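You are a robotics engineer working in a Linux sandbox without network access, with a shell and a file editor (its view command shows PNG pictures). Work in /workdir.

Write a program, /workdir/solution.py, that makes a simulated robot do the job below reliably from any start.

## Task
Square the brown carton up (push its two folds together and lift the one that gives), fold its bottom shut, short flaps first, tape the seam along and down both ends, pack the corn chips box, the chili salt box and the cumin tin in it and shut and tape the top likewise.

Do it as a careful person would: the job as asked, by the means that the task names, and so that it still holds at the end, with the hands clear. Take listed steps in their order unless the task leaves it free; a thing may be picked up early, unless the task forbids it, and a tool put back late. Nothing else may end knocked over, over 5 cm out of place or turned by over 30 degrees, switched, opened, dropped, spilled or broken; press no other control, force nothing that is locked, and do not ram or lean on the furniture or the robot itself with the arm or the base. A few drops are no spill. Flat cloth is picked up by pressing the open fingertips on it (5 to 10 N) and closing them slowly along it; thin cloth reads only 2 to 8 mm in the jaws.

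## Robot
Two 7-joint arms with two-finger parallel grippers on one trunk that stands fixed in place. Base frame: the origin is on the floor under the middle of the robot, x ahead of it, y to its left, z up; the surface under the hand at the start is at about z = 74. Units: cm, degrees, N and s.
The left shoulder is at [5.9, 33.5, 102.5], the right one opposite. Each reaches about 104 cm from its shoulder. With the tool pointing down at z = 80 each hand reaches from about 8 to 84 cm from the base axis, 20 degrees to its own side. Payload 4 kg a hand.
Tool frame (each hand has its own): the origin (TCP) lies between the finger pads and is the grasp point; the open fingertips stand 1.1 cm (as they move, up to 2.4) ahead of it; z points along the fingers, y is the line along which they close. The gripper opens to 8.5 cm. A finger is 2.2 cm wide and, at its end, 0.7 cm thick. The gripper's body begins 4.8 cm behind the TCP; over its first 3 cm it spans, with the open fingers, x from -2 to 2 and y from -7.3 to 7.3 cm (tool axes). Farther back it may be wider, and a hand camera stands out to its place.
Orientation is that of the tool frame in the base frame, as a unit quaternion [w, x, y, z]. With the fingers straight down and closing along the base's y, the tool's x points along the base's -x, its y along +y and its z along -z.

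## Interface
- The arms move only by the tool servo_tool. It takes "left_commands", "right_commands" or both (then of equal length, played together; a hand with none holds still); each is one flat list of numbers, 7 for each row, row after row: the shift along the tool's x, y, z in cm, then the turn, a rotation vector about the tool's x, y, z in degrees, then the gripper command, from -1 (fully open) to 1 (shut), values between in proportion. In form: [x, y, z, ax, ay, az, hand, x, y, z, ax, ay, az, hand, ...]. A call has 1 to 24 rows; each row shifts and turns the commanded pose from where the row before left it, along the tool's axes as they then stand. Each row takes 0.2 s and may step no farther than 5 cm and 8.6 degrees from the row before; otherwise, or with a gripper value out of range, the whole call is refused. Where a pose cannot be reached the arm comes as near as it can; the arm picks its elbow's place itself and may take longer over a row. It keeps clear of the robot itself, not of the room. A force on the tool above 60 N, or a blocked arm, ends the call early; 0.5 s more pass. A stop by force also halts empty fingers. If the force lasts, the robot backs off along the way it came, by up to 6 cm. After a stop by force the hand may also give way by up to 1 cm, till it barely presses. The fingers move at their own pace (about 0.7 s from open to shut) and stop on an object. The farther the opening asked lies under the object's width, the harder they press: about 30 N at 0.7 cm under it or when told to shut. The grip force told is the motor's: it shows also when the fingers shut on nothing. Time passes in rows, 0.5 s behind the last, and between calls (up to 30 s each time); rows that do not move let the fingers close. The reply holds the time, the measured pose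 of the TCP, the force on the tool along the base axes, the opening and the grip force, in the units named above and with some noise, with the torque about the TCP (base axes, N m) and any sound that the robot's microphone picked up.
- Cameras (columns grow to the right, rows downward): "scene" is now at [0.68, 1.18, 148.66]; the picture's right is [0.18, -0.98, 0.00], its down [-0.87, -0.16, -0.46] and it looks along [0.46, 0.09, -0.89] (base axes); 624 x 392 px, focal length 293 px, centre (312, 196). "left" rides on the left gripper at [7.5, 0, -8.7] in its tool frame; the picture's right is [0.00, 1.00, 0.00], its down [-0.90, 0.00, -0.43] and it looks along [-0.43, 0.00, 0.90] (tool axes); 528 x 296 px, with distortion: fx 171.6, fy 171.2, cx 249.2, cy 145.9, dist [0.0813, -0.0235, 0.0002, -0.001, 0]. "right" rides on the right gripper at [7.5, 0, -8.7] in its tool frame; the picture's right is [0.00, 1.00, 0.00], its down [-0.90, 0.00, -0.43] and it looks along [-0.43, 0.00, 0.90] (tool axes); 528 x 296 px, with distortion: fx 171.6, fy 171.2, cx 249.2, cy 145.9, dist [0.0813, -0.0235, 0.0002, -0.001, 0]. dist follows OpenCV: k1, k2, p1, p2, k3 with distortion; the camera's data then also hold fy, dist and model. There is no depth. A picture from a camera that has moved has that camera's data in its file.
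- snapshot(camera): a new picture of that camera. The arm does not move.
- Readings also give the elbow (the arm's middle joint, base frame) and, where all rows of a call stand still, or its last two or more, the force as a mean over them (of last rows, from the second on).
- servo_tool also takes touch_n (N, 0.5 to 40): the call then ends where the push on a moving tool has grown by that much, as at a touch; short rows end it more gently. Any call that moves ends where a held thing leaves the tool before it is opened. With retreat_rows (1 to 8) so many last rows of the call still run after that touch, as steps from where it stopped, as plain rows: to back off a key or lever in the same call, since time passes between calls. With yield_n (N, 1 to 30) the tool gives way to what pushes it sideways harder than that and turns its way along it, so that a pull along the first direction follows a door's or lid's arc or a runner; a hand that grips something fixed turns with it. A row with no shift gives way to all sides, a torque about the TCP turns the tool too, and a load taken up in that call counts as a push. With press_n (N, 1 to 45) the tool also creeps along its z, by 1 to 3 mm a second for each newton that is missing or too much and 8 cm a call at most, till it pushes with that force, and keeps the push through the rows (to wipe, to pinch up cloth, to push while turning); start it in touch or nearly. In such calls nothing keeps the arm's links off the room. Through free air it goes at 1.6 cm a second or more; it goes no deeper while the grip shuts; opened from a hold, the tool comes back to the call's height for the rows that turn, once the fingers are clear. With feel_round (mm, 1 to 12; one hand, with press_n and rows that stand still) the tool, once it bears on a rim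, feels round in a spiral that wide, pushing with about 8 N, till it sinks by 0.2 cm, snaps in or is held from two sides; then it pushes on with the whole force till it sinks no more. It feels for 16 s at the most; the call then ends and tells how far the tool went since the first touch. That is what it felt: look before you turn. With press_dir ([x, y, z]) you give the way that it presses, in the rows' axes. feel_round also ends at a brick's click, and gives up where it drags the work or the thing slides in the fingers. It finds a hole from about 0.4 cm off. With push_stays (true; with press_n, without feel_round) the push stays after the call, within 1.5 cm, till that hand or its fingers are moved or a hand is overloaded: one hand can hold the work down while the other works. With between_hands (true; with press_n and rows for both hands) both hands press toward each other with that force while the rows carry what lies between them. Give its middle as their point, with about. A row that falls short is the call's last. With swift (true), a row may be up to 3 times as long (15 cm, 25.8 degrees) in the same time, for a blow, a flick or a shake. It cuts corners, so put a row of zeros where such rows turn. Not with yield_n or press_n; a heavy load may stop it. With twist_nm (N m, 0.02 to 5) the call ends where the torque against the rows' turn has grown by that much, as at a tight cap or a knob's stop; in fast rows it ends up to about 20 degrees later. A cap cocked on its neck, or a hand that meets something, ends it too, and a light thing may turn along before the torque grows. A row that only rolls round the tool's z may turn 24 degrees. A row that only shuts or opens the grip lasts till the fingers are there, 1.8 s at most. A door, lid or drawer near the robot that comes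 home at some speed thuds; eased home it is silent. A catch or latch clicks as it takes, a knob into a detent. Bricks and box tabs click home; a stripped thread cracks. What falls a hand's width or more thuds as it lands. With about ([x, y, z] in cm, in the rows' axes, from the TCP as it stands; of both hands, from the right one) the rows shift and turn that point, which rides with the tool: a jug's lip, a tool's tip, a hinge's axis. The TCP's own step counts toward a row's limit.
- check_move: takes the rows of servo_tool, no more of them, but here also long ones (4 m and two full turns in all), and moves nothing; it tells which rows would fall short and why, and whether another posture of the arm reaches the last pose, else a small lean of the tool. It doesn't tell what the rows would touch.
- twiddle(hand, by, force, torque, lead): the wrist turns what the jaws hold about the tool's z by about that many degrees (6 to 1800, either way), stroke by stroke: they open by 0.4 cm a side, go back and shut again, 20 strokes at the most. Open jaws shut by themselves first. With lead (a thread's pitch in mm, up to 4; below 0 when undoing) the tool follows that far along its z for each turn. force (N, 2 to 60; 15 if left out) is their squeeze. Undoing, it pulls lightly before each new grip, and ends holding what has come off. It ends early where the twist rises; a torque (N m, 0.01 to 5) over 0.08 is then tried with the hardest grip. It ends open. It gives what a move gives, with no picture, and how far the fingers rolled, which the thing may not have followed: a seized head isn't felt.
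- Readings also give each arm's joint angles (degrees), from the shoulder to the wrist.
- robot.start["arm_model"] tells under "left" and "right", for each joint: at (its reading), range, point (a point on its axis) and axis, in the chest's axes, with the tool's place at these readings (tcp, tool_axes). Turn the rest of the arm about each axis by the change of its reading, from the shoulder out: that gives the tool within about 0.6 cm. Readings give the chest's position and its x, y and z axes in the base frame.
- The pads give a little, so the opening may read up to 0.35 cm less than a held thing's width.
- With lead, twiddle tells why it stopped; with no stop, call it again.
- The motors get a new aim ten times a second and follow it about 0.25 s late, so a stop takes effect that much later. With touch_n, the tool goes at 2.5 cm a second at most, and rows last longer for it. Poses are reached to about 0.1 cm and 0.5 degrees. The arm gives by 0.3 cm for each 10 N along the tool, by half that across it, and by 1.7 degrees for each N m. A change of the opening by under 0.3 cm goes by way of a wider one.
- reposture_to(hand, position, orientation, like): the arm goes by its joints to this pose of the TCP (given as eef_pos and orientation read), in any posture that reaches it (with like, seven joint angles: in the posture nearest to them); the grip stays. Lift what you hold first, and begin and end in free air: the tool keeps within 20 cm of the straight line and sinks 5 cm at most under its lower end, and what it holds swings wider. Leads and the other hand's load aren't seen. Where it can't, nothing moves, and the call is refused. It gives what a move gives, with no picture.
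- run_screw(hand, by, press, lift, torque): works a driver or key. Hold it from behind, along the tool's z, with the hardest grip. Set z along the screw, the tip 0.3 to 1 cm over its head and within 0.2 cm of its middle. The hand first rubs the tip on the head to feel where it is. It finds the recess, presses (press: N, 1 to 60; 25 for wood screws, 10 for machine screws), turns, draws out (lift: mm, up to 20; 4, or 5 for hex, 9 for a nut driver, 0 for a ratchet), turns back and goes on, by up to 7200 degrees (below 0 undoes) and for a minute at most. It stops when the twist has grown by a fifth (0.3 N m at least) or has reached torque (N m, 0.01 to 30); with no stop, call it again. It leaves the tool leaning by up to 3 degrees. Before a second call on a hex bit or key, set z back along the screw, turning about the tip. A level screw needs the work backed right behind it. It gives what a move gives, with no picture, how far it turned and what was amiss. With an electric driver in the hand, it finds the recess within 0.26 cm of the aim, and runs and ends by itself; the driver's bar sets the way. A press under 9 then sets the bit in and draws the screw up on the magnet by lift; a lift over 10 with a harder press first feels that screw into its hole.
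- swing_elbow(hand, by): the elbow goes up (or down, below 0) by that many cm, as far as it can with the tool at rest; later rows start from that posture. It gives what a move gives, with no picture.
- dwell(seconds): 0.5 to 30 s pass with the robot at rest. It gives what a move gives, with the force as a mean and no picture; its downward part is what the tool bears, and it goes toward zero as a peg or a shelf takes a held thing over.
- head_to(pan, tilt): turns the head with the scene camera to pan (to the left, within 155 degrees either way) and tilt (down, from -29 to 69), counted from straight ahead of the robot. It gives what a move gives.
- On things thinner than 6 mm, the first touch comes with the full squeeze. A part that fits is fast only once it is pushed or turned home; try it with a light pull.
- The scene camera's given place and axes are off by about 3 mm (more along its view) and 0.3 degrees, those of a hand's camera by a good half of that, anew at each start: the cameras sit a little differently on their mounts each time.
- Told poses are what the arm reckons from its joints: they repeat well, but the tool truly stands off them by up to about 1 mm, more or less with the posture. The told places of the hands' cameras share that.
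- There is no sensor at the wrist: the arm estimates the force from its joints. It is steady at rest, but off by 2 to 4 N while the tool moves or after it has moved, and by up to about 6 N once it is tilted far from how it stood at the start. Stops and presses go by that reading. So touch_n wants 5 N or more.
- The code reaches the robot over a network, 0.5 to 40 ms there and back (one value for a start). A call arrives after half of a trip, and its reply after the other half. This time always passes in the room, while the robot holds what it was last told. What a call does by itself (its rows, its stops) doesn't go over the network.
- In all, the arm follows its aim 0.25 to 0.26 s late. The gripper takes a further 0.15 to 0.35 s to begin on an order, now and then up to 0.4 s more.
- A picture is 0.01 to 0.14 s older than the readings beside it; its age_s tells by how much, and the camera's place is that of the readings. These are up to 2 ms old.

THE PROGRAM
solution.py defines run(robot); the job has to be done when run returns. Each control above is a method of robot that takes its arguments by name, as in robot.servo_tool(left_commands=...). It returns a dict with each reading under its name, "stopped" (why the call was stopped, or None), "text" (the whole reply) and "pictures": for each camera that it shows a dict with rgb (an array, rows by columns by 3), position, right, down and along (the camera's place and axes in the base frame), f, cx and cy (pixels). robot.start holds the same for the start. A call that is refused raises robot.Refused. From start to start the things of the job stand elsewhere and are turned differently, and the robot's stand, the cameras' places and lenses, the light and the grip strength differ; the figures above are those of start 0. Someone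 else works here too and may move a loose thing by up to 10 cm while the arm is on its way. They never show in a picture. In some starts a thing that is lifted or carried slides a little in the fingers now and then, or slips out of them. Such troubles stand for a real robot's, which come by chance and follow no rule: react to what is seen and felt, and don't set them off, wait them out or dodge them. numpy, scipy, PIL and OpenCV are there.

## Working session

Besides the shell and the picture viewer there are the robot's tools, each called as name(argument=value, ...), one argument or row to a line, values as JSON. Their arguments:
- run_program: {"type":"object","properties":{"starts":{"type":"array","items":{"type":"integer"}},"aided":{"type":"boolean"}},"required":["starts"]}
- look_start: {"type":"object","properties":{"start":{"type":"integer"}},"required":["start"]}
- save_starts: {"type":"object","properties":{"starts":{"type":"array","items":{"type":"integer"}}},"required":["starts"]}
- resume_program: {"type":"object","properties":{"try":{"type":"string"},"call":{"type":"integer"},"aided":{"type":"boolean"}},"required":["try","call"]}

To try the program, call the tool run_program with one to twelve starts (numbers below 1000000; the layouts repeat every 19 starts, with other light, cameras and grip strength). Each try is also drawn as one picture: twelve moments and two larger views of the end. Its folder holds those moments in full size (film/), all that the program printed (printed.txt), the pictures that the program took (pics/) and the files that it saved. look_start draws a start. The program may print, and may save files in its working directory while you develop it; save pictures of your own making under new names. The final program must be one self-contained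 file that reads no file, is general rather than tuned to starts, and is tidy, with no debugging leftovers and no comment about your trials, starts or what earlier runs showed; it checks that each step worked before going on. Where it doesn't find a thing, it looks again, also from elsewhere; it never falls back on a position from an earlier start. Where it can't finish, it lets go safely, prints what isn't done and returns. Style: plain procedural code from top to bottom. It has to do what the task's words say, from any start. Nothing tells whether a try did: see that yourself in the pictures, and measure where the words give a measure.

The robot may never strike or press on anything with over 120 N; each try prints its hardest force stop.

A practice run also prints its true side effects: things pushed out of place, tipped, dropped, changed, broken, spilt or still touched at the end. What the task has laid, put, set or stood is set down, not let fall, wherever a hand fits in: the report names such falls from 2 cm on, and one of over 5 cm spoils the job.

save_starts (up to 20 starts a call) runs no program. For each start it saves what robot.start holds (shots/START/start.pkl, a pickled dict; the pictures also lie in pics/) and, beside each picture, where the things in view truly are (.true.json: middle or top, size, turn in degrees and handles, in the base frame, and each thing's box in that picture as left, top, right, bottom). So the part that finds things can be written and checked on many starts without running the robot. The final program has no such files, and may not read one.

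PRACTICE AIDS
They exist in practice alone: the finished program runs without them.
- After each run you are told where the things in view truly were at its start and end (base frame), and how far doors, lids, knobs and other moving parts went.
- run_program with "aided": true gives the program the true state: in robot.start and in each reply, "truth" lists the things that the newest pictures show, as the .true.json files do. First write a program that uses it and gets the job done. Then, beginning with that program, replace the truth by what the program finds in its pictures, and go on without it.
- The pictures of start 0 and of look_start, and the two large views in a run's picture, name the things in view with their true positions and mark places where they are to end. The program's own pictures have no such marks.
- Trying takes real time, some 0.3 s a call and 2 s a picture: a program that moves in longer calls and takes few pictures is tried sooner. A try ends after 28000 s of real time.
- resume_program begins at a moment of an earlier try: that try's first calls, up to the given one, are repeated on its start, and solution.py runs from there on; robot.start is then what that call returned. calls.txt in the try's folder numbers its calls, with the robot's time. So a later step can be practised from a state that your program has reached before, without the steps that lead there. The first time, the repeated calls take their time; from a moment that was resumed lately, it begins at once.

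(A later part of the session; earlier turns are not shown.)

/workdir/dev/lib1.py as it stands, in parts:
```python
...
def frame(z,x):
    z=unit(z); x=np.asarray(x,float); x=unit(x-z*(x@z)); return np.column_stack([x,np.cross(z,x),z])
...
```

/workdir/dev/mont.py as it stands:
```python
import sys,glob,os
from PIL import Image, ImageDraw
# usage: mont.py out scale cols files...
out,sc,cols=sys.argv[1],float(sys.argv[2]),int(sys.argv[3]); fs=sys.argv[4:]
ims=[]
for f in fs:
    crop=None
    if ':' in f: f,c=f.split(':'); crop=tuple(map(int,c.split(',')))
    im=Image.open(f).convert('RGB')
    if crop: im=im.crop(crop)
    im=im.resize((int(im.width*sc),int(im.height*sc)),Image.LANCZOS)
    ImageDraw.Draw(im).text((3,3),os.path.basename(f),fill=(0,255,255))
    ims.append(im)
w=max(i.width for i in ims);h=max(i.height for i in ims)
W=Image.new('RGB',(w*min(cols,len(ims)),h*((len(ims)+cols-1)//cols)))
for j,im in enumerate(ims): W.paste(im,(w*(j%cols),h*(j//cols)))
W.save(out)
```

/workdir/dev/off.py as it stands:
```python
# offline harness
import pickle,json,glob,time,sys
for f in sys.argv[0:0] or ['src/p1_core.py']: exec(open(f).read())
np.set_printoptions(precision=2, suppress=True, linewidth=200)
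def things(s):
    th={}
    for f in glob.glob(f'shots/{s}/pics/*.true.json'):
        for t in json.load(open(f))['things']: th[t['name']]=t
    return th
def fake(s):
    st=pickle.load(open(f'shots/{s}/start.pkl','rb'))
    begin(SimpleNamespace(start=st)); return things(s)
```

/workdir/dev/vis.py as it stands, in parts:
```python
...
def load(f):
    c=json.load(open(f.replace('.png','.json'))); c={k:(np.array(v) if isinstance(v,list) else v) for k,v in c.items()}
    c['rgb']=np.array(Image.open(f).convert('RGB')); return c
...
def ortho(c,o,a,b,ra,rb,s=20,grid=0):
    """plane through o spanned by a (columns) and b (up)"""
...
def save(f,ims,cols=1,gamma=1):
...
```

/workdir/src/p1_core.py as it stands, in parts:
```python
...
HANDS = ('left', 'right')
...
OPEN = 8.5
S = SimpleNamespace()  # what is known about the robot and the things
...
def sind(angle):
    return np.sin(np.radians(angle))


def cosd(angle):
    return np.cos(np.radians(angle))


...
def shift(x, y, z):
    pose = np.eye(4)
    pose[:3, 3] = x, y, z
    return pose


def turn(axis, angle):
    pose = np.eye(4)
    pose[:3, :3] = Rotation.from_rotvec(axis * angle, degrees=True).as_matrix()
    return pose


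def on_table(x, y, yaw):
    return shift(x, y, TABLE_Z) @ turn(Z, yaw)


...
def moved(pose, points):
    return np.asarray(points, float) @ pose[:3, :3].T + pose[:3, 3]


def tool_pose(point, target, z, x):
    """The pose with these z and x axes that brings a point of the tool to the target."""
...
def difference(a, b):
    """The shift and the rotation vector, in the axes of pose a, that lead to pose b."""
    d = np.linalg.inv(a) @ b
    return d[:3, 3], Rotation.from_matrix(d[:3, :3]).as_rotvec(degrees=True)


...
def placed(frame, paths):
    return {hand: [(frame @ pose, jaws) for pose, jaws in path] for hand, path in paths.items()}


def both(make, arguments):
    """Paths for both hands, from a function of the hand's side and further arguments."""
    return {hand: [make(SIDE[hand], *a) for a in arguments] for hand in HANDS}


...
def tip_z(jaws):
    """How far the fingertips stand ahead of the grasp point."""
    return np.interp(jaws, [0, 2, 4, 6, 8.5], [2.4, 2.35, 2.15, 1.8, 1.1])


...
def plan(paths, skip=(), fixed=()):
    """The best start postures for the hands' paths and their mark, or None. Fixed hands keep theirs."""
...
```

```bash
cd /workdir; cat > src/p2_moves.py <<'EOF'


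# ---------------------------------------------------------------- hand poses, in the frame of the thing worked on

END, WALL = 11.2, 7.65                 # from the carton's middle to its end walls and its long walls
RIM = {'bottom': 17.3, 'top': 10.0}    # height of the short flaps' creases when that end is up
LID = 0.6                              # the shut flaps' outside, above those creases
ROLLER = shift(14.15, -5.05, 2.9)      # the tape gun's roller, in the frame of the lying gun
GUN_BALLS = np.array([(-10.6, 5.9, 0, 5.6), (-1, 0, 0, 1.5), (-4, 1, 1.5, 2), (-4, 1, -1.5, 2),
                      (-23, 3.2, 0, 2), (-28, 3.2, 0, 2)])


def raised(waypoint, height):
    return shift(0, 0, height) @ waypoint[0], waypoint[1]


def at_flap(out, crease, angle, gap, radius, lean, jaws, face=1):
    """Both fingertips on a flap's outer (face 1) or inner (-1) side; at angle 0 the flap stands upright."""
    normal = face * (out * cosd(angle) + Z * sind(angle))
    spot = crease + radius * (Z * cosd(angle) - out * sind(angle)) + (0.2 + gap) * normal
    z, x = -Z * cosd(lean) - out * sind(lean), out * cosd(lean) - Z * sind(lean)
    return tool_pose((0, 0, tip_z(jaws)), spot + 1.1 * abs(x @ normal) * normal, z, x), jaws


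def at_end_wall(side, middle, roll, cone, gap):
    """Both fingertips on the middle of an end wall; the wrist stands off the axis toward `roll`."""
    up = Z * cosd(roll) + Y * sind(roll)
    return tool_pose((1.1, 0, tip_z(6)), middle + side * (END + 0.2 + gap) * X,
                     -side * X * cosd(cone) - up * sind(cone), up), 6.0


def gun_grip(slant):
    """The tool's pose on the gun's handle, in the roller's frame."""
    return tool_pose(np.zeros(3), (-19, 3.25, 0.3), X * sind(slant) - Z * cosd(slant), X)


def roller_at(along, height, tilt):
    """The roller's frame over the seam; at tilt 0 the gun hangs straight down from its handle."""
    return tool_pose(np.zeros(3), (along, 0, height), Y, X * sind(tilt) - Z * cosd(tilt))


def on_lid(along, height, lean, yaw):
    """The open fingertips on both long flaps, astride the seam; the wrist leans toward `yaw`."""
    out = X * cosd(yaw) + Y * sind(yaw)
    return tool_pose((1.1 * np.sign(lean), 0, tip_z(OPEN)), (along, 0, height),
                     -Z * cosd(lean) - out * sind(lean), out), OPEN
EOF
sed -i "s#\['src/p1_core.py'\]#['src/p1_core.py','src/p2_moves.py']#" dev/off.py
cat > dev/t.py <<'EOF'
exec(open('dev/off.py').read())
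th=fake(0)
grip=gun_grip(44)
S.load['right']=np.c_[moved(np.linalg.inv(grip),GUN_BALLS[:,:3]),GUN_BALLS[:,3]]
def tape(h,e=-35):
    return [(roller_at(s,h+z,ph)@grip,0) for s,z,ph in[(-15,2,10),(-15,-5.5,10),(-12,-5.5,10),(-12,1.5,10),(-10,.6,5),(0,.6,-5),(12,.6,e),(12,-5.5,e),(16,-5.5,e),(18,4,e)]]
for x,y in[(36,-10),(42,-10),(42,-20),(36,-20),(48,-10),(42,0),(48,5)]:
  for h in(17.9,10.6):
    out=[]
    for az in range(-180,180,15):
        p=plan(placed(on_table(x,y,az),{'right':tape(h)}))
        out.append('%4.1f'%p.mark if p else '   .')
    print(x,y,h,' '.join(out))
print('          ',' '.join('%4d'%a for a in range(-180,180,15)))
EOF
time python3 dev/t.py
```

```text
36 -10 17.9    .    .    .    .    .    .    .    .    .    .    .    .    .    .    .    .    .    .    .    .    .    .    .    .
36 -10 10.6    .    .    .    .    .    .    .    .    .    .    .    .    .    .    .    .    .    .    .    .    .    .    .    .
42 -10 17.9    .    .    .    .    .    .    .    .    .    .    .    .    .    .    .    .    .    .    .  0.5    .    .    .    .
42 -10 10.6    .    .    .    .    .    .    .    .    .    .    .    .    .    .    .    .    .    .    .    .    .    .    .    .
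42 -20 17.9    .    .    .    .    .    .    .    .    .    .    .    .    .    .    .    .    .    .  1.1    .    .    .    .    .
42 -20 10.6    .    .    .    .    .    .    .    .    .    .    .    .    .    .    .    .    .    .    .    .    .    .    .    .
36 -20 17.9    .    .  0.2    .    .    .    .    .    .    .    .    .    .    .    .    .    .    .  0.6    .    .    .    .    .
36 -20 10.6    .    .    .  1.6    .    .    .    .    .    .    .    .    .    .    .    .    .    .    .    .    .    .    .    .
48 -10 17.9    .    .    .    .    .    .    .    .    .    .    .    .    .    .    .    .    .    .    .  1.5    .    .    .    .
48 -10 10.6    .    .    .    .    .    .    .    .    .    .    .    .    .    .    .    .    .    .  1.7  1.7    .    .    .    .
42 0 17.9    .    .    .    .    .    .    .    .    .    .    .    .    .    .    .    .    .    .    .  0.7    .    .    .    .
42 0 10.6    .    .    .    .    .    .    .    .    .    .    .    .    .    .    .    .    .    .    .  1.7    .    .    .    .
48 5 17.9    .    .    .    .    .    .    .    .    .    .    .    .    .    .    .    .    .    .    .    .  2.8    .    .    .
48 5 10.6    .    .    .    .    .    .    .    .    .    .    .    .    .    .    .    .    .    .    .    .  3.3    .    .    .
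           -180 -165 -150 -135 -120 -105  -90  -75  -60  -45  -30  -15    0   15   30   45   60   75   90  105  120  135  150  165
real	0m8.617s
user	0m8.767s
sys	0m0.044s
```

```bash
cd /workdir; ls view; for r in runs/00[2-6]* runs/03[0-2]*; do echo $r $(ls $r/pics/*.png | xargs -n1 basename); done; cat dev/e2.py dev/e3.py | head -70
```

```text
a.png
all0.png
all1.png
b.png
lay.png
runs/002_start0 000_left.png 000_right.png 000_scene.png 002_left.png 004_right.png 007_right.png 009_right.png 012_right.png
runs/003_start0 000_left.png 000_right.png 000_scene.png 005_scene.png 006_left.png 007_right.png 015_scene.png 020_scene.png 023_scene.png 030_scene.png
runs/004_start0 000_left.png 000_right.png 000_scene.png 013_scene.png 018_scene.png 021_scene.png 028_scene.png
runs/005_start0 000_left.png 000_right.png 000_scene.png 017_scene.png 023_scene.png 026_scene.png 033_scene.png
runs/006_start0 044_scene.png 049_right.png 052_right.png 054_right.png 057_right.png 058_scene.png
runs/030_start0 214_scene.png 232_scene.png 233_left.png
runs/031_start0 235_left.png 246_scene.png 250_scene.png 255_scene.png 256_left.png
runs/032_start0 259_scene.png 260_left.png 262_left.png 268_scene.png 269_left.png
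def run(robot):
    init(robot)
    t=T('brown carton'); c=np.array(t['centre']); c[2]=74; a=np.radians(t['yaw']); u=np.array([np.cos(a),np.sin(a),0]); v=np.cross(Z,u)
    RL=frame(-Z*cosd(3)+u*sind(3),-u); RR=frame(-Z*cosd(3)-u*sind(3),u)
    def tcp(p,R,x=-1.1): return p-R@np.array([x,0,1.1])
    A=c-11.2*u; C=c+26.2*u; B=c+11*u
    repost('left',tcp(A-1.5*u+15*Z,RL),RL); repost('right',tcp(C+1.5*u+15*Z,RR),RR)
    hl=hr=0.25
    go(left=[(tcp(A-1.5*u+hl*Z,RL),RL,-1)],right=[(tcp(C+1.5*u+hr*Z,RR),RR,-1)],step=2); show('down'); carton()
    go(left=[(tcp(A+0.0*u+hl*Z,RL),RL,-1)],right=[(tcp(C+0*u+hr*Z,RR),RR,-1)],step=0.3); carton('touch')
    for d in(.3,.6,.9,1.2):
        go(right=[(tcp(C-d*u+hr*Z,RR),RR,-1)],step=0.15,hold=2); carton(f'push {d}')
        if force('right')@u>6: break
    for th in [5,10,15,20,30,45,60,75,90]:
        q=np.radians(th); p=B+u*(15*np.cos(q)+0.2-d+0.5*np.sin(q))+Z*(15*np.sin(q)-min(1.5,th/20))
        if th==30:
            RL2=frame(-Z*cosd(20)+u*sind(20),-u); go(left=[(tcp(A+(2.2*sind(20)+.1)*Z,RL2),RL2)],turn=3); carton('tilt')
        go(right=[(tcp(p,RR),RR,-1)],step=0.6); carton(f'th {th}')
        if th in(20,60,90): snap('scene')
    show('sq')
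    go(right=[(tcp(p+6*u,RR),RR,-1)],step=0.6); carton('rel')
    for i in range(3):
        wait(2); carton('wait')
    snap('scene')
def run(robot):
    init(robot)
    t=T('brown carton'); c=np.array(t['centre']); c[2]=74; a=np.radians(t['yaw']); u=np.array([np.cos(a),np.sin(a),0]); v=np.cross(Z,u)
    RL=S.cmd['left'][1]; RR=S.cmd['right'][1]
    def tcp(p,R,x=-1.1): return p-R@np.array([x,0,1.1])
    A=c-11.2*u; C=c+26.2*u; B=c+11*u
    go(right=[(S.cmd['right'][0]+4*u,RR),(S.cmd['right'][0]+4*u+8*Z,RR)],step=1); carton('free'); wait(5); carton('free')
    def rest(tag):
        carton(tag); wait(3); carton(tag)
    # left hand low and flat, fingers shut, camera to the side
    R2=frame(-Z*cosd(60)+u*sind(60),v)
    go(left=[(S.cmd['left'][0]-2*u+20*Z,)]); rest('alone')
    repost('left',A-8*u+20*Z,R2); go(left=[(None,None,1)],hold=4)
    snap('scene')
    # pictures of the left hand by the right camera
    pL=S.cmd['left'][0]
    go(left=[(np.array([42,0,108]),frame(-Z,-X))]); show('L')
    repost('right',np.array([40,-16,116]),frame([0,1,0.0],-Z)@rot(Y,25))
    snap('right'); 
    go(left=[(None,None,-1)],hold=4); snap('right')
    go(left=[(None,frame(-Z,-Y),-1)],hold=1); show('L'); snap('right')
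    go(left=[(None,None,1)],hold=4); snap('right'); snap('scene')
```

```bash
cd /workdir; python3 dev/mont.py view/a.png 1.5 2 runs/002_start0/pics/007_right.png runs/002_start0/pics/009_right.png runs/002_start0/pics/012_right.png runs/031_start0/pics/246_scene.png runs/032_start0/pics/262_left.png runs/032_start0/pics/269_left.png
```

```text
(no output)
```

View /workdir/view/a.png

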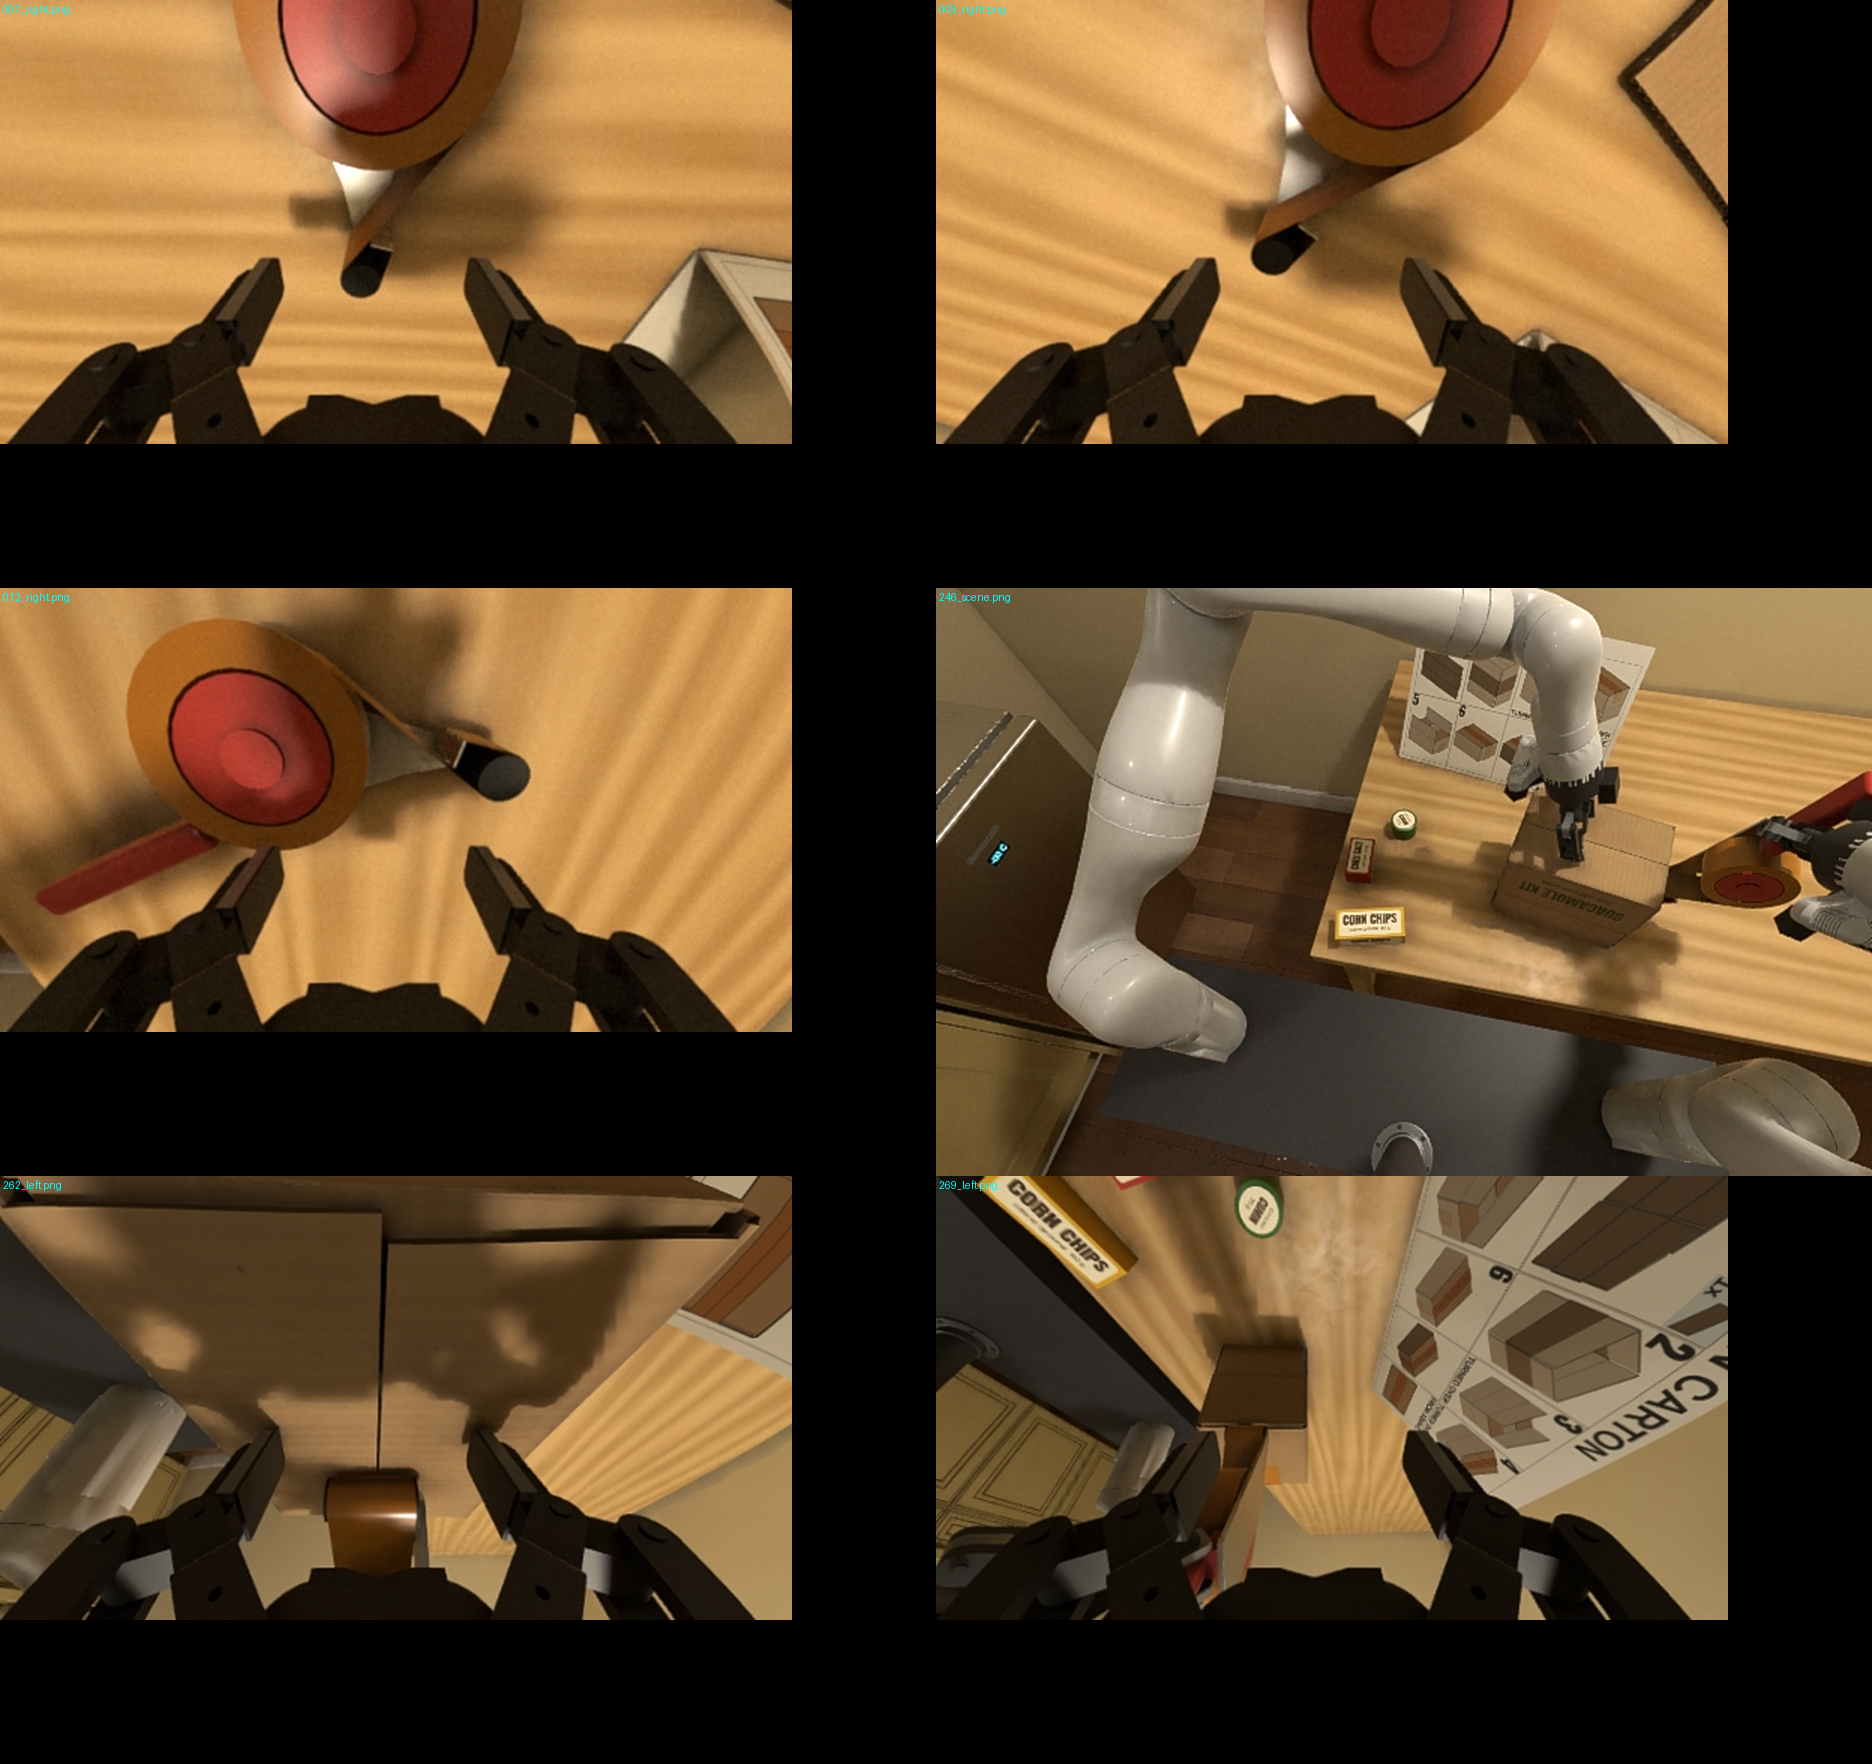

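```bash
cd /workdir; cat > dev/t.py <<'EOF'
import sys; sys.path.insert(0,'dev')
from vis import *
a=np.array([np.cos(np.radians(25)),np.sin(np.radians(25)),0]); b=np.array([-a[1],a[0],0]); o=np.array([47.4,-52.3,0])+14.15*a-5.05*b
ims=[]
for f in('007','009','012'):
    c=load(f'runs/002_start0/pics/{f}_right.png')
    for z in(74.3,79.5): ims.append(ortho(c,o+[0,0,z],a,b,(-14,4),(-5,10),40,1))
save('view/a.png',ims,2,.7)
EOF
python3 dev/t.py
```

```text
(no output)
```

View /workdir/view/a.png

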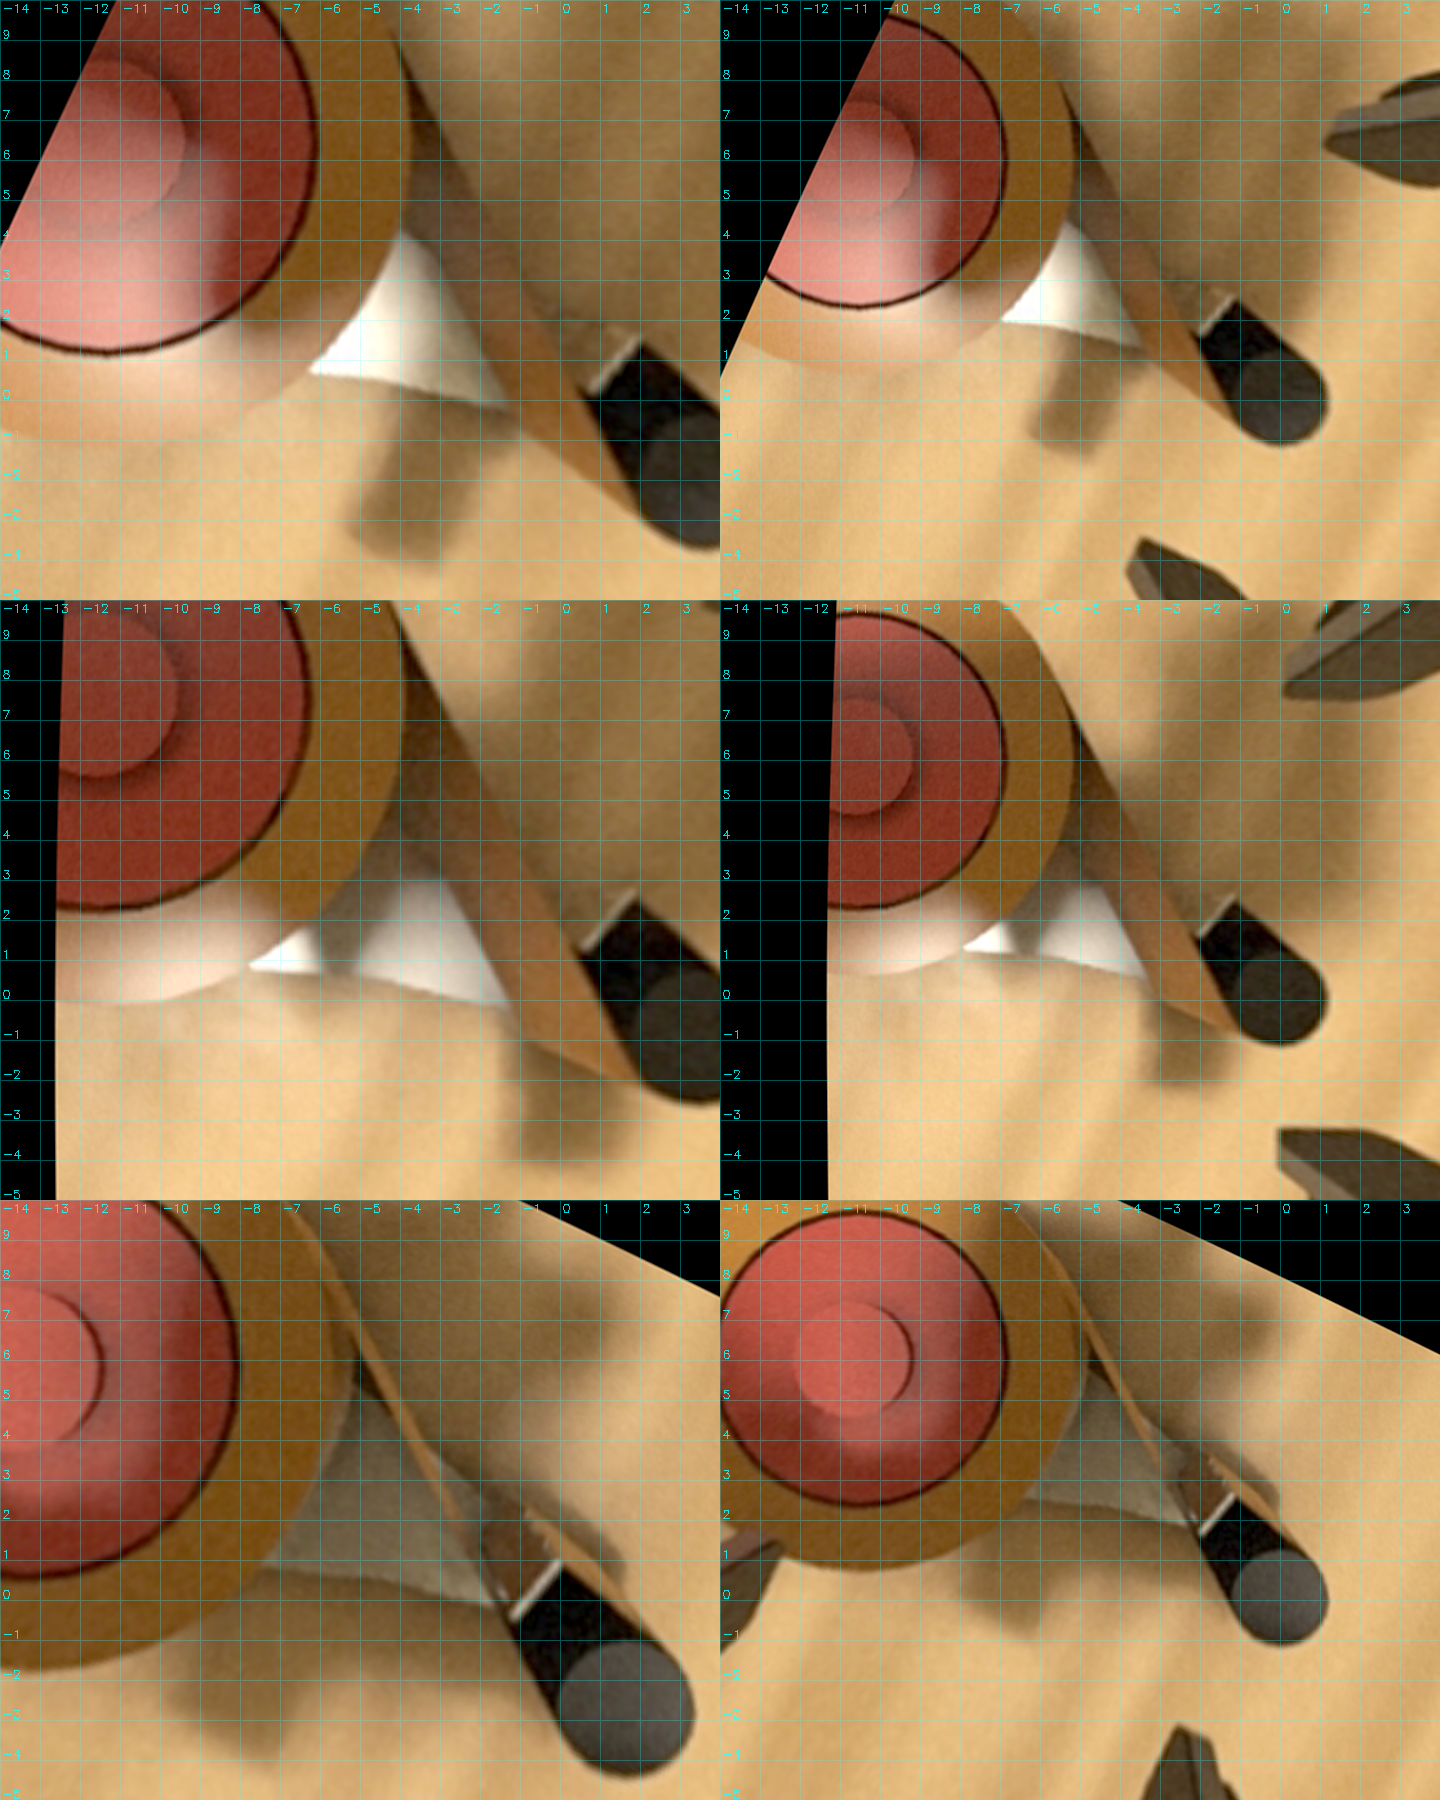

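```bash
cd /workdir; cat > dev/t.py <<'EOF'
exec(open('dev/off.py').read())
th=fake(0)
def tape(h,b=-12,e=-38):
    return [(roller_at(s,h+z,ph)@grip,0) for s,z,ph in[(-14.5,2,b),(-14.5,-5,b),(-12,-5,b),(-12,1.5,b),(-10,.6,b),(0,.6,b),(12,.6,e),(12,-5,e),(15,-5,e),(17,2,e)]]
print('          ',' '.join('%4d'%a for a in range(-180,180,15)))
for al in(44,58):
 grip=gun_grip(al)
 S.load['right']=np.c_[moved(np.linalg.inv(grip),GUN_BALLS[:,:3]),GUN_BALLS[:,3]]
 for x,y in[(32,-20),(36,-10),(42,-10),(42,-20),(36,-20),(36,-30),(48,-10),(48,-20),(42,0),(48,5)]:
  for h in(17.9,10.6):
    out=[]
    for az in range(-180,180,15):
        p=plan(placed(on_table(x,y,az),{'right':tape(h)}))
        out.append('%4.1f'%p.mark if p else '   .')
    print('%2d %3d %3d'%(x,y,h),' '.join(out))
 print()
EOF
time python3 dev/t.py
```

```text
           -180 -165 -150 -135 -120 -105  -90  -75  -60  -45  -30  -15    0   15   30   45   60   75   90  105  120  135  150  165
32 -20  17    .    .    .  1.8  1.5    .    .    .    .    .    .    .    .    .    .    .    .    .    .    .    .    .    .    .
32 -20  10    .    .    .    .  2.6  1.7    .    .    .    .    .    .    .    .    .    .    .    .    .    .    .    .    .    .
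36 -10  17    .    .    .  2.9  2.9  1.6    .    .    .    .    .    .    .    .    .    .    .    .  0.6    .    .    .    .    .
36 -10  10    .    .    .  2.3  3.3  2.5  1.2    .    .    .    .    .    .    .    .    .    . -0.1    .    .    .    .    .    .
42 -10  17    .    .  1.8  3.1  1.7    .    .    .    .    .    .    .    .    .    .    .    .    .  1.9  1.5    .    .    .    .
42 -10  10    .    .    .  3.1  2.7  1.4    .    .    .    .    .    .    .    .    .    .    .    .  2.0    .    .    .    .    .
42 -20  17    .  0.9  3.0  2.6  1.5    .    .    .    .    .    .    .    .    .    .    .    .  2.4  2.4    .    .    .    .    .
42 -20  10    .    .  2.4  3.2  2.3    .    .    .    .    .    .    .    .    .    .    .  1.8    .    .    .    .    .    .    .
36 -20  17    .    .  1.3  2.5  1.6    .    .    .    .    .    .    .    .    .    .    .  0.2  1.8  1.0    .    .    .    .    .
36 -20  10    .    .    .  3.2  2.5  1.4    .    .    .    .    .    .    .    .    .    .    .    .    .    .    .    .    .    .
36 -30  17    .    .  1.7  1.2    .    .    .    .    .    .    .    .    .    .    .  2.1  2.0  1.2  0.6    .    .    .    .    .
36 -30  10    .    .  2.8  2.2  1.4    .    .    .    .    .    .    .    .    .  1.7    .    .    .    .    .    .    .    .    .
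48 -10  17    .    .  2.5    .    .    .    .    .    .    .    .    .    .    .    .    .    .    .  2.6  2.6    .    .    .    .
48 -10  10    .    .  1.9  2.8    .    .    .    .    .    .    .    .    .    .    .    .    .    .  2.6  1.8    .    .    .    .
48 -20  17    .  1.9  2.8    .    .    .    .    .    .    .    .    .    .    .    .    .    .  2.9  3.0    .    .    .    .    .
48 -20  10    .  1.1  3.1  2.5    .    .    .    .    .    .    .    .    .    .    .    .    .  2.1  1.7    .    .    .    .    .
42   0  17    .    .  1.2  2.8    .    .    .    .    .    .    .    .    .    .    .    .    .    .    .    .    .    .    .    .
42   0  10    .    .    .  2.1  2.3    .    .    .    .    .    .    .    .    .    .    .    .    .    .  1.6    .    .    .    .
48   5  17  1.3    .    .    .    .    .    .    .    .    .    .    .    .    .    .    .    .    .    .    .  3.0    .    .    .
48   5  10    .    .    .    .    .    .    .    .    .    .    .    .    .    .    .    .    .    .    .    .  3.4    .    .    .

32 -20  17    .    .    .  2.1  2.2  1.6    .    .    .    .    .    .    .    .    .    .    .    .  1.3    .    .    .    .    .
32 -20  10    .    .    .    .  3.3  2.7  1.8    .    .    .    .    .    .    .    .    .    .  1.7    .    .    .    .    .    .
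36 -10  17    .    .    .  2.7  3.2  2.6  1.4    .    .    .    .    .    .    .    .    .    .    .    .    .    .    .    .    .
36 -10  10    .    .    .  1.7  3.3  3.2  2.4    .    .    .    .    .    .    .    .    .    .    .  0.6  1.5    .    .    .    .
42 -10  17    .    .  1.6  2.9  2.6  1.6    .    .    .    .    .    .    .    .    .    .    .    .    .  1.7    .    .    .    .
42 -10  10    .    .    .  2.3  3.3  2.9  1.8    .    .    .    .    .    .    .    .    .    .    .  0.6  2.6    .    .    .    .
42 -20  17    .  0.6  2.6  3.2  2.5    .    .    .    .    .    .    .    .    .    .    .    .    .  2.4  2.1    .    .    .    .
42 -20  10    .    .  1.7  3.4  3.2  2.2    .    .    .    .    .    .    .    .    .    .    .  2.3  2.6  1.7    .    .    .    .
36 -20  17    .    .    .  2.8  2.4  1.5    .    .    .    .    .    .    .    .    .    .    .    .  1.6    .    .    .    .  0.8
36 -20  10    .    .    .  2.9  3.3  2.5  1.4    .    .    .    .    .    .    .    .    .    .  2.0  2.0    .    .    .    .    .
36 -30  17    .    .  1.8  2.0    .    .    .    .    .    .    .    .    .    .    .    .  2.1  2.7  2.6    .    .    .    .    .
36 -30  10    .    .  2.0  3.1  2.4  1.4    .    .    .    .    .    .    .    .    .  1.8  1.7  1.3  1.6    .    .    .    .    .
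48 -10  17    .    .  2.1  2.1    .    .    .    .    .    .    .    .    .    .    .    .    .    .    .  1.9  2.0    .    .    .
48 -10  10    .    .  1.2  3.1  2.5  1.3    .    .    .    .    .    .    .    .    .    .    .    .    .  3.1  2.4    .    .    .
48 -20  17    .  1.6  2.8  2.3    .    .    .    .    .    .    .    .    .    .    .    .    .    .  2.9  1.1  0.2    .    .    .
48 -20  10    .    .  2.4  3.3  2.7  1.7    .    .    .    .    .    .    .    .    .    .    .  1.0  3.3  1.0  0.7    .    .    .
42   0  17    .    .    .  2.2    .    .    .    .    .    .    .    .    .    .    .    .    .    .    .    .    .    .    .    .
42   0  10    .    .    .  1.5  3.1  2.0    .    .    .    .    .    .    .    .    .    .    .    .    .    .  2.0    .    .    .
48   5  17    .  1.6    .    .    .    .    .    .    .    .    .    .    .    .    .    .    .    .    .    .    .  1.6    .    .
48   5  10    .    .    .    .    .    .    .    .    .    .    .    .    .    .    .    .    .    .    .    .  1.7  2.5    .    .

real	0m26.636s
user	0m26.416s
sys	0m0.211s
```

```bash
cd /workdir; cat > dev/t.py <<'EOF'
exec(open('dev/off.py').read())
th=fake(0)
grip=gun_grip(44)
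S.load['right']=np.c_[moved(np.linalg.inv(grip),GUN_BALLS[:,:3]),GUN_BALLS[:,3]]
def tape(h,A,B,b=-12,e=-38):
    def g(s,z,ph): return (roller_at(s,h+z,ph)@grip,0)
    a=on_lid(6,h,*A); k=on_lid(-6,h,*B)
    aside=lambda w:(shift(0,-16,8)@w[0],OPEN)
    rows=[(raised(a,7),g(-14.5,2,b)),(a,g(-14.5,-5,b)),(a,g(-12,-5,b)),(a,g(-12,1.5,b)),(a,g(-5,.6,b)),(raised(a,4),g(-5,.6,b)),(aside(a),g(-5,.6,b)),(aside(k),g(8,.6,e)),(raised(k,4),g(8,.6,e)),(k,g(8,.6,e)),(k,g(12,.6,e)),(k,g(12,-5,e)),(k,g(15,-5,e)),(raised(k,6),g(17,2,e))]
    return dict(zip(HANDS,map(list,zip(*rows))))
for x,y,az in[(40,-10,-130),(42,-15,-135),(48,-15,-145),(48,-15,97)]:
  for h in(17.9,10.6):
    res=[]
    for A in[(l,yw) for l in(15,28) for yw in(0,-25,-45)]+[(-20,180),(-20,135)]:
      for B in[(0,0),(-15,0),(0,-45),(10,-90),(10,-135),(-10,-45),(10,180)]:
        p=plan(placed(on_table(x,y,az),tape(h,A,B)))
        if p: res.append((round(p.mark,1),A,B))
    print(x,y,az,h,len(res),[(float(a),b,c) for a,b,c in sorted(res)[::-1][:6]],flush=True)
EOF
time python3 dev/t.py
```

```text
40 -10 -130 17.9 34 [(4.4, (15, -25), (-10, -45)), (4.4, (15, -45), (-10, -45)), (4.3, (15, 0), (-10, -45)), (4.3, (15, -45), (10, 180)), (4.3, (15, -45), (10, -135)), (4.2, (15, -25), (10, 180))]
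40 -10 -130 10.6 29 [(4.6, (15, -45), (-10, -45)), (4.5, (15, -25), (-10, -45)), (4.4, (15, 0), (-10, -45)), (4.3, (15, -25), (10, -90)), (4.3, (15, -45), (10, 180)), (4.3, (15, -45), (10, -90))]
42 -15 -135 17.9 46 [(4.2, (15, -25), (10, 180)), (4.2, (15, -25), (10, -135)), (4.2, (15, -25), (-10, -45)), (4.2, (15, -45), (10, -135)), (4.2, (15, -45), (-10, -45)), (4.1, (15, 0), (-10, -45))]
42 -15 -135 10.6 41 [(4.6, (15, -45), (-10, -45)), (4.5, (15, -25), (-10, -45)), (4.3, (15, -45), (10, 180)), (4.3, (15, -45), (10, -90)), (4.3, (15, -45), (10, -135)), (4.3, (15, -45), (0, -45))]
48 -15 -145 17.9 38 [(3.9, (28, -25), (10, -135)), (3.9, (28, -45), (10, -135)), (3.9, (15, -25), (10, -135)), (3.9, (15, -45), (10, -135)), (3.8, (15, 0), (10, -135)), (3.7, (15, -45), (10, 180))]
48 -15 -145 10.6 46 [(4.4, (28, -25), (-10, -45)), (4.4, (28, -45), (-10, -45)), (4.4, (15, 0), (-10, -45)), (4.4, (15, -25), (-10, -45)), (4.4, (15, -45), (-10, -45)), (4.3, (28, -45), (10, -135))]
48 -15 97 17.9 0 []
48 -15 97 10.6 0 []
real	1m5.929s
user	0m57.044s
sys	0m6.324s
```

```bash
cd /workdir; python3 - <<'EOF'
s=open('src/p2_moves.py').read()
a=s.index('def at_end_wall'); b=s.index('def gun_grip')
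s=s[:a]+'''def at_wall(out, roll, cone, gap):
    """Both fingertips on the middle of a wall, from the carton's centre; the wrist stands off its normal."""
    up = moved(turn(np.abs(out), roll), Z)
    spot = out * (np.abs(out) @ (END, WALL, 0) + 0.2 + gap)
    return tool_pose((1.1, 0, tip_z(6)), spot, -out * cosd(cone) - up * sind(cone), up), 6.0


def carry_paths(start, end, heights, axis, angle, roll, cone):
    """Squeeze the carton along an axis, lift it, turn it about that axis and set it down at `end`."""
    step, twist = difference(start, end)

    def hold(side, share, lift, gap, rise=0):
        height = heights[0] * cosd(angle * share) + heights[1] * abs(sind(angle * share)) + lift
        middle = start @ shift(*step * share + height * Z) @ turn(twist, share) @ turn(axis, angle * share)
        pose, jaws = at_wall(side * axis, roll, cone, gap)
        return raised((middle @ pose, jaws), rise)

    return both(hold, [(0, 0, 3, 5), (0, 0, 1.5), (0, 0, -0.6)] + [(k / 6, 6.5, -0.6) for k in range(7)]
                + [(1, 0, -0.6), (1, 0, 2), (1, 0, 3.5, 5)])


def short_flap(side, rim, angle, gap=0, rise=0):
    return raised(at_flap(side * X, side * END * X + rim * Z, angle, gap, 6, 12, 5), rise)


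def long_flap(side, rim, angle, gap=0, rise=0, face=1):
    return raised(at_flap(side * Y, side * WALL * Y + (rim + 0.4) * Z, angle, gap, 5.5, 12, 8, face), rise)


'''+s[b:]
open('src/p2_moves.py','w').write(s)
EOF
cat > dev/t.py <<'EOF'
exec(open('dev/off.py').read())
th=fake(0)
def best(opts):
    r=[(p.mark,k) for k,o in opts.items() if (p:=plan(o))]
    return ('%.1f %s'%max(r)).ljust(18) if r else '.'.ljust(18)
print('first turn')
for x,y in[(33,-10),(33,-20),(40,-5),(40,-20),(40,-30),(48,-10),(48,-25),(55,-10),(62,-10)]:
    print(x,y,' '.join(best({(r,c):carry_paths(on_table(x,y,az),on_table(x,y,az),(7.85,12.6),X,-90,r,c) for r in(15,35,55,75) for c in(25,35,45)}) for az in(-110,-90,-75,-55)),flush=True)
print('flip about v, bottom->end, end->top')
for x,y,az in[(36,-10,-125),(40,-10,-130),(42,-15,-135),(42,-20,-135),(48,-15,-145),(52,-12,-150)]:
  for hs in((12.6,11.4),(11.4,5.3)):
    print(x,y,az,' '.join(best({(r,c):carry_paths(on_table(x,y,az),on_table(x,y,az),hs,Y,a,-r*np.sign(a),c) for r in(15,35,55,75) for c in(25,35,45)}) for a in(90,-90)),flush=True)
print('flaps')
for x,y,az in[(36,-10,-125),(40,-10,-130),(42,-15,-135),(42,-20,-135),(48,-15,-145),(52,-12,-150)]:
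  for rim in RIM.values():
    F=on_table(x,y,az)
    print(x,y,az,best({0:placed(F,both(short_flap,[(rim,0,3,6),(rim,0,2)]+[(rim,a) for a in(0,40,80,120,152,70)]+[(rim,70,0,10)]))}),
      best({0:placed(F,both(long_flap,[(rim,-50,3,6),(rim,-50,2)]+[(rim,a) for a in(-50,0,40,98,40)]+[(rim,40,0,8)]))}))
EOF
time python3 dev/t.py
```

```text
first turn
33 -10 .                  .                  .                  .                 
33 -20 3.1 (15, 25)       3.1 (15, 45)       .                  .                 
40 -5 .                  3.8 (15, 25)       .                  .                 
40 -20 3.8 (15, 25)       4.2 (15, 25)       .                  .                 
40 -30 4.7 (15, 25)       4.0 (55, 25)       3.0 (75, 25)       .                 
48 -10 2.7 (35, 25)       4.6 (35, 25)       .                  .                 
48 -25 4.5 (55, 25)       4.5 (55, 25)       3.4 (75, 45)       .                 
55 -10 3.1 (75, 25)       4.6 (35, 25)       3.1 (75, 25)       .                 
62 -10 .                  4.6 (55, 25)       .                  .                 
flip about v, bottom->end, end->top
36 -10 -125 .                  .                 
36 -10 -125 .                  .                 
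40 -10 -130 .                  .                 
40 -10 -130 .                  .                 
42 -15 -135 .                  .                 
42 -15 -135 .                  .                 
42 -20 -135 .                  .                 
42 -20 -135 .                  .                 
48 -15 -145 .                  .                 
48 -15 -145 .                  .                 
52 -12 -150 2.2 (15, 45)       2.4 (75, 45)      
52 -12 -150 2.3 (15, 45)       2.6 (75, 45)      
flaps
36 -10 -125 3.7 0              .                 
36 -10 -125 3.0 0              .                 
40 -10 -130 4.2 0              .                 
40 -10 -130 3.6 0              .                 
42 -15 -135 4.1 0              .                 
42 -15 -135 3.7 0              .                 
42 -20 -135 3.4 0              .                 
42 -20 -135 3.3 0              .                 
48 -15 -145 .                  .                 
48 -15 -145 .                  .                 
52 -12 -150 .                  .                 
52 -12 -150 .                  .                 
real	0m30.507s
user	0m30.023s
sys	0m0.600s
```

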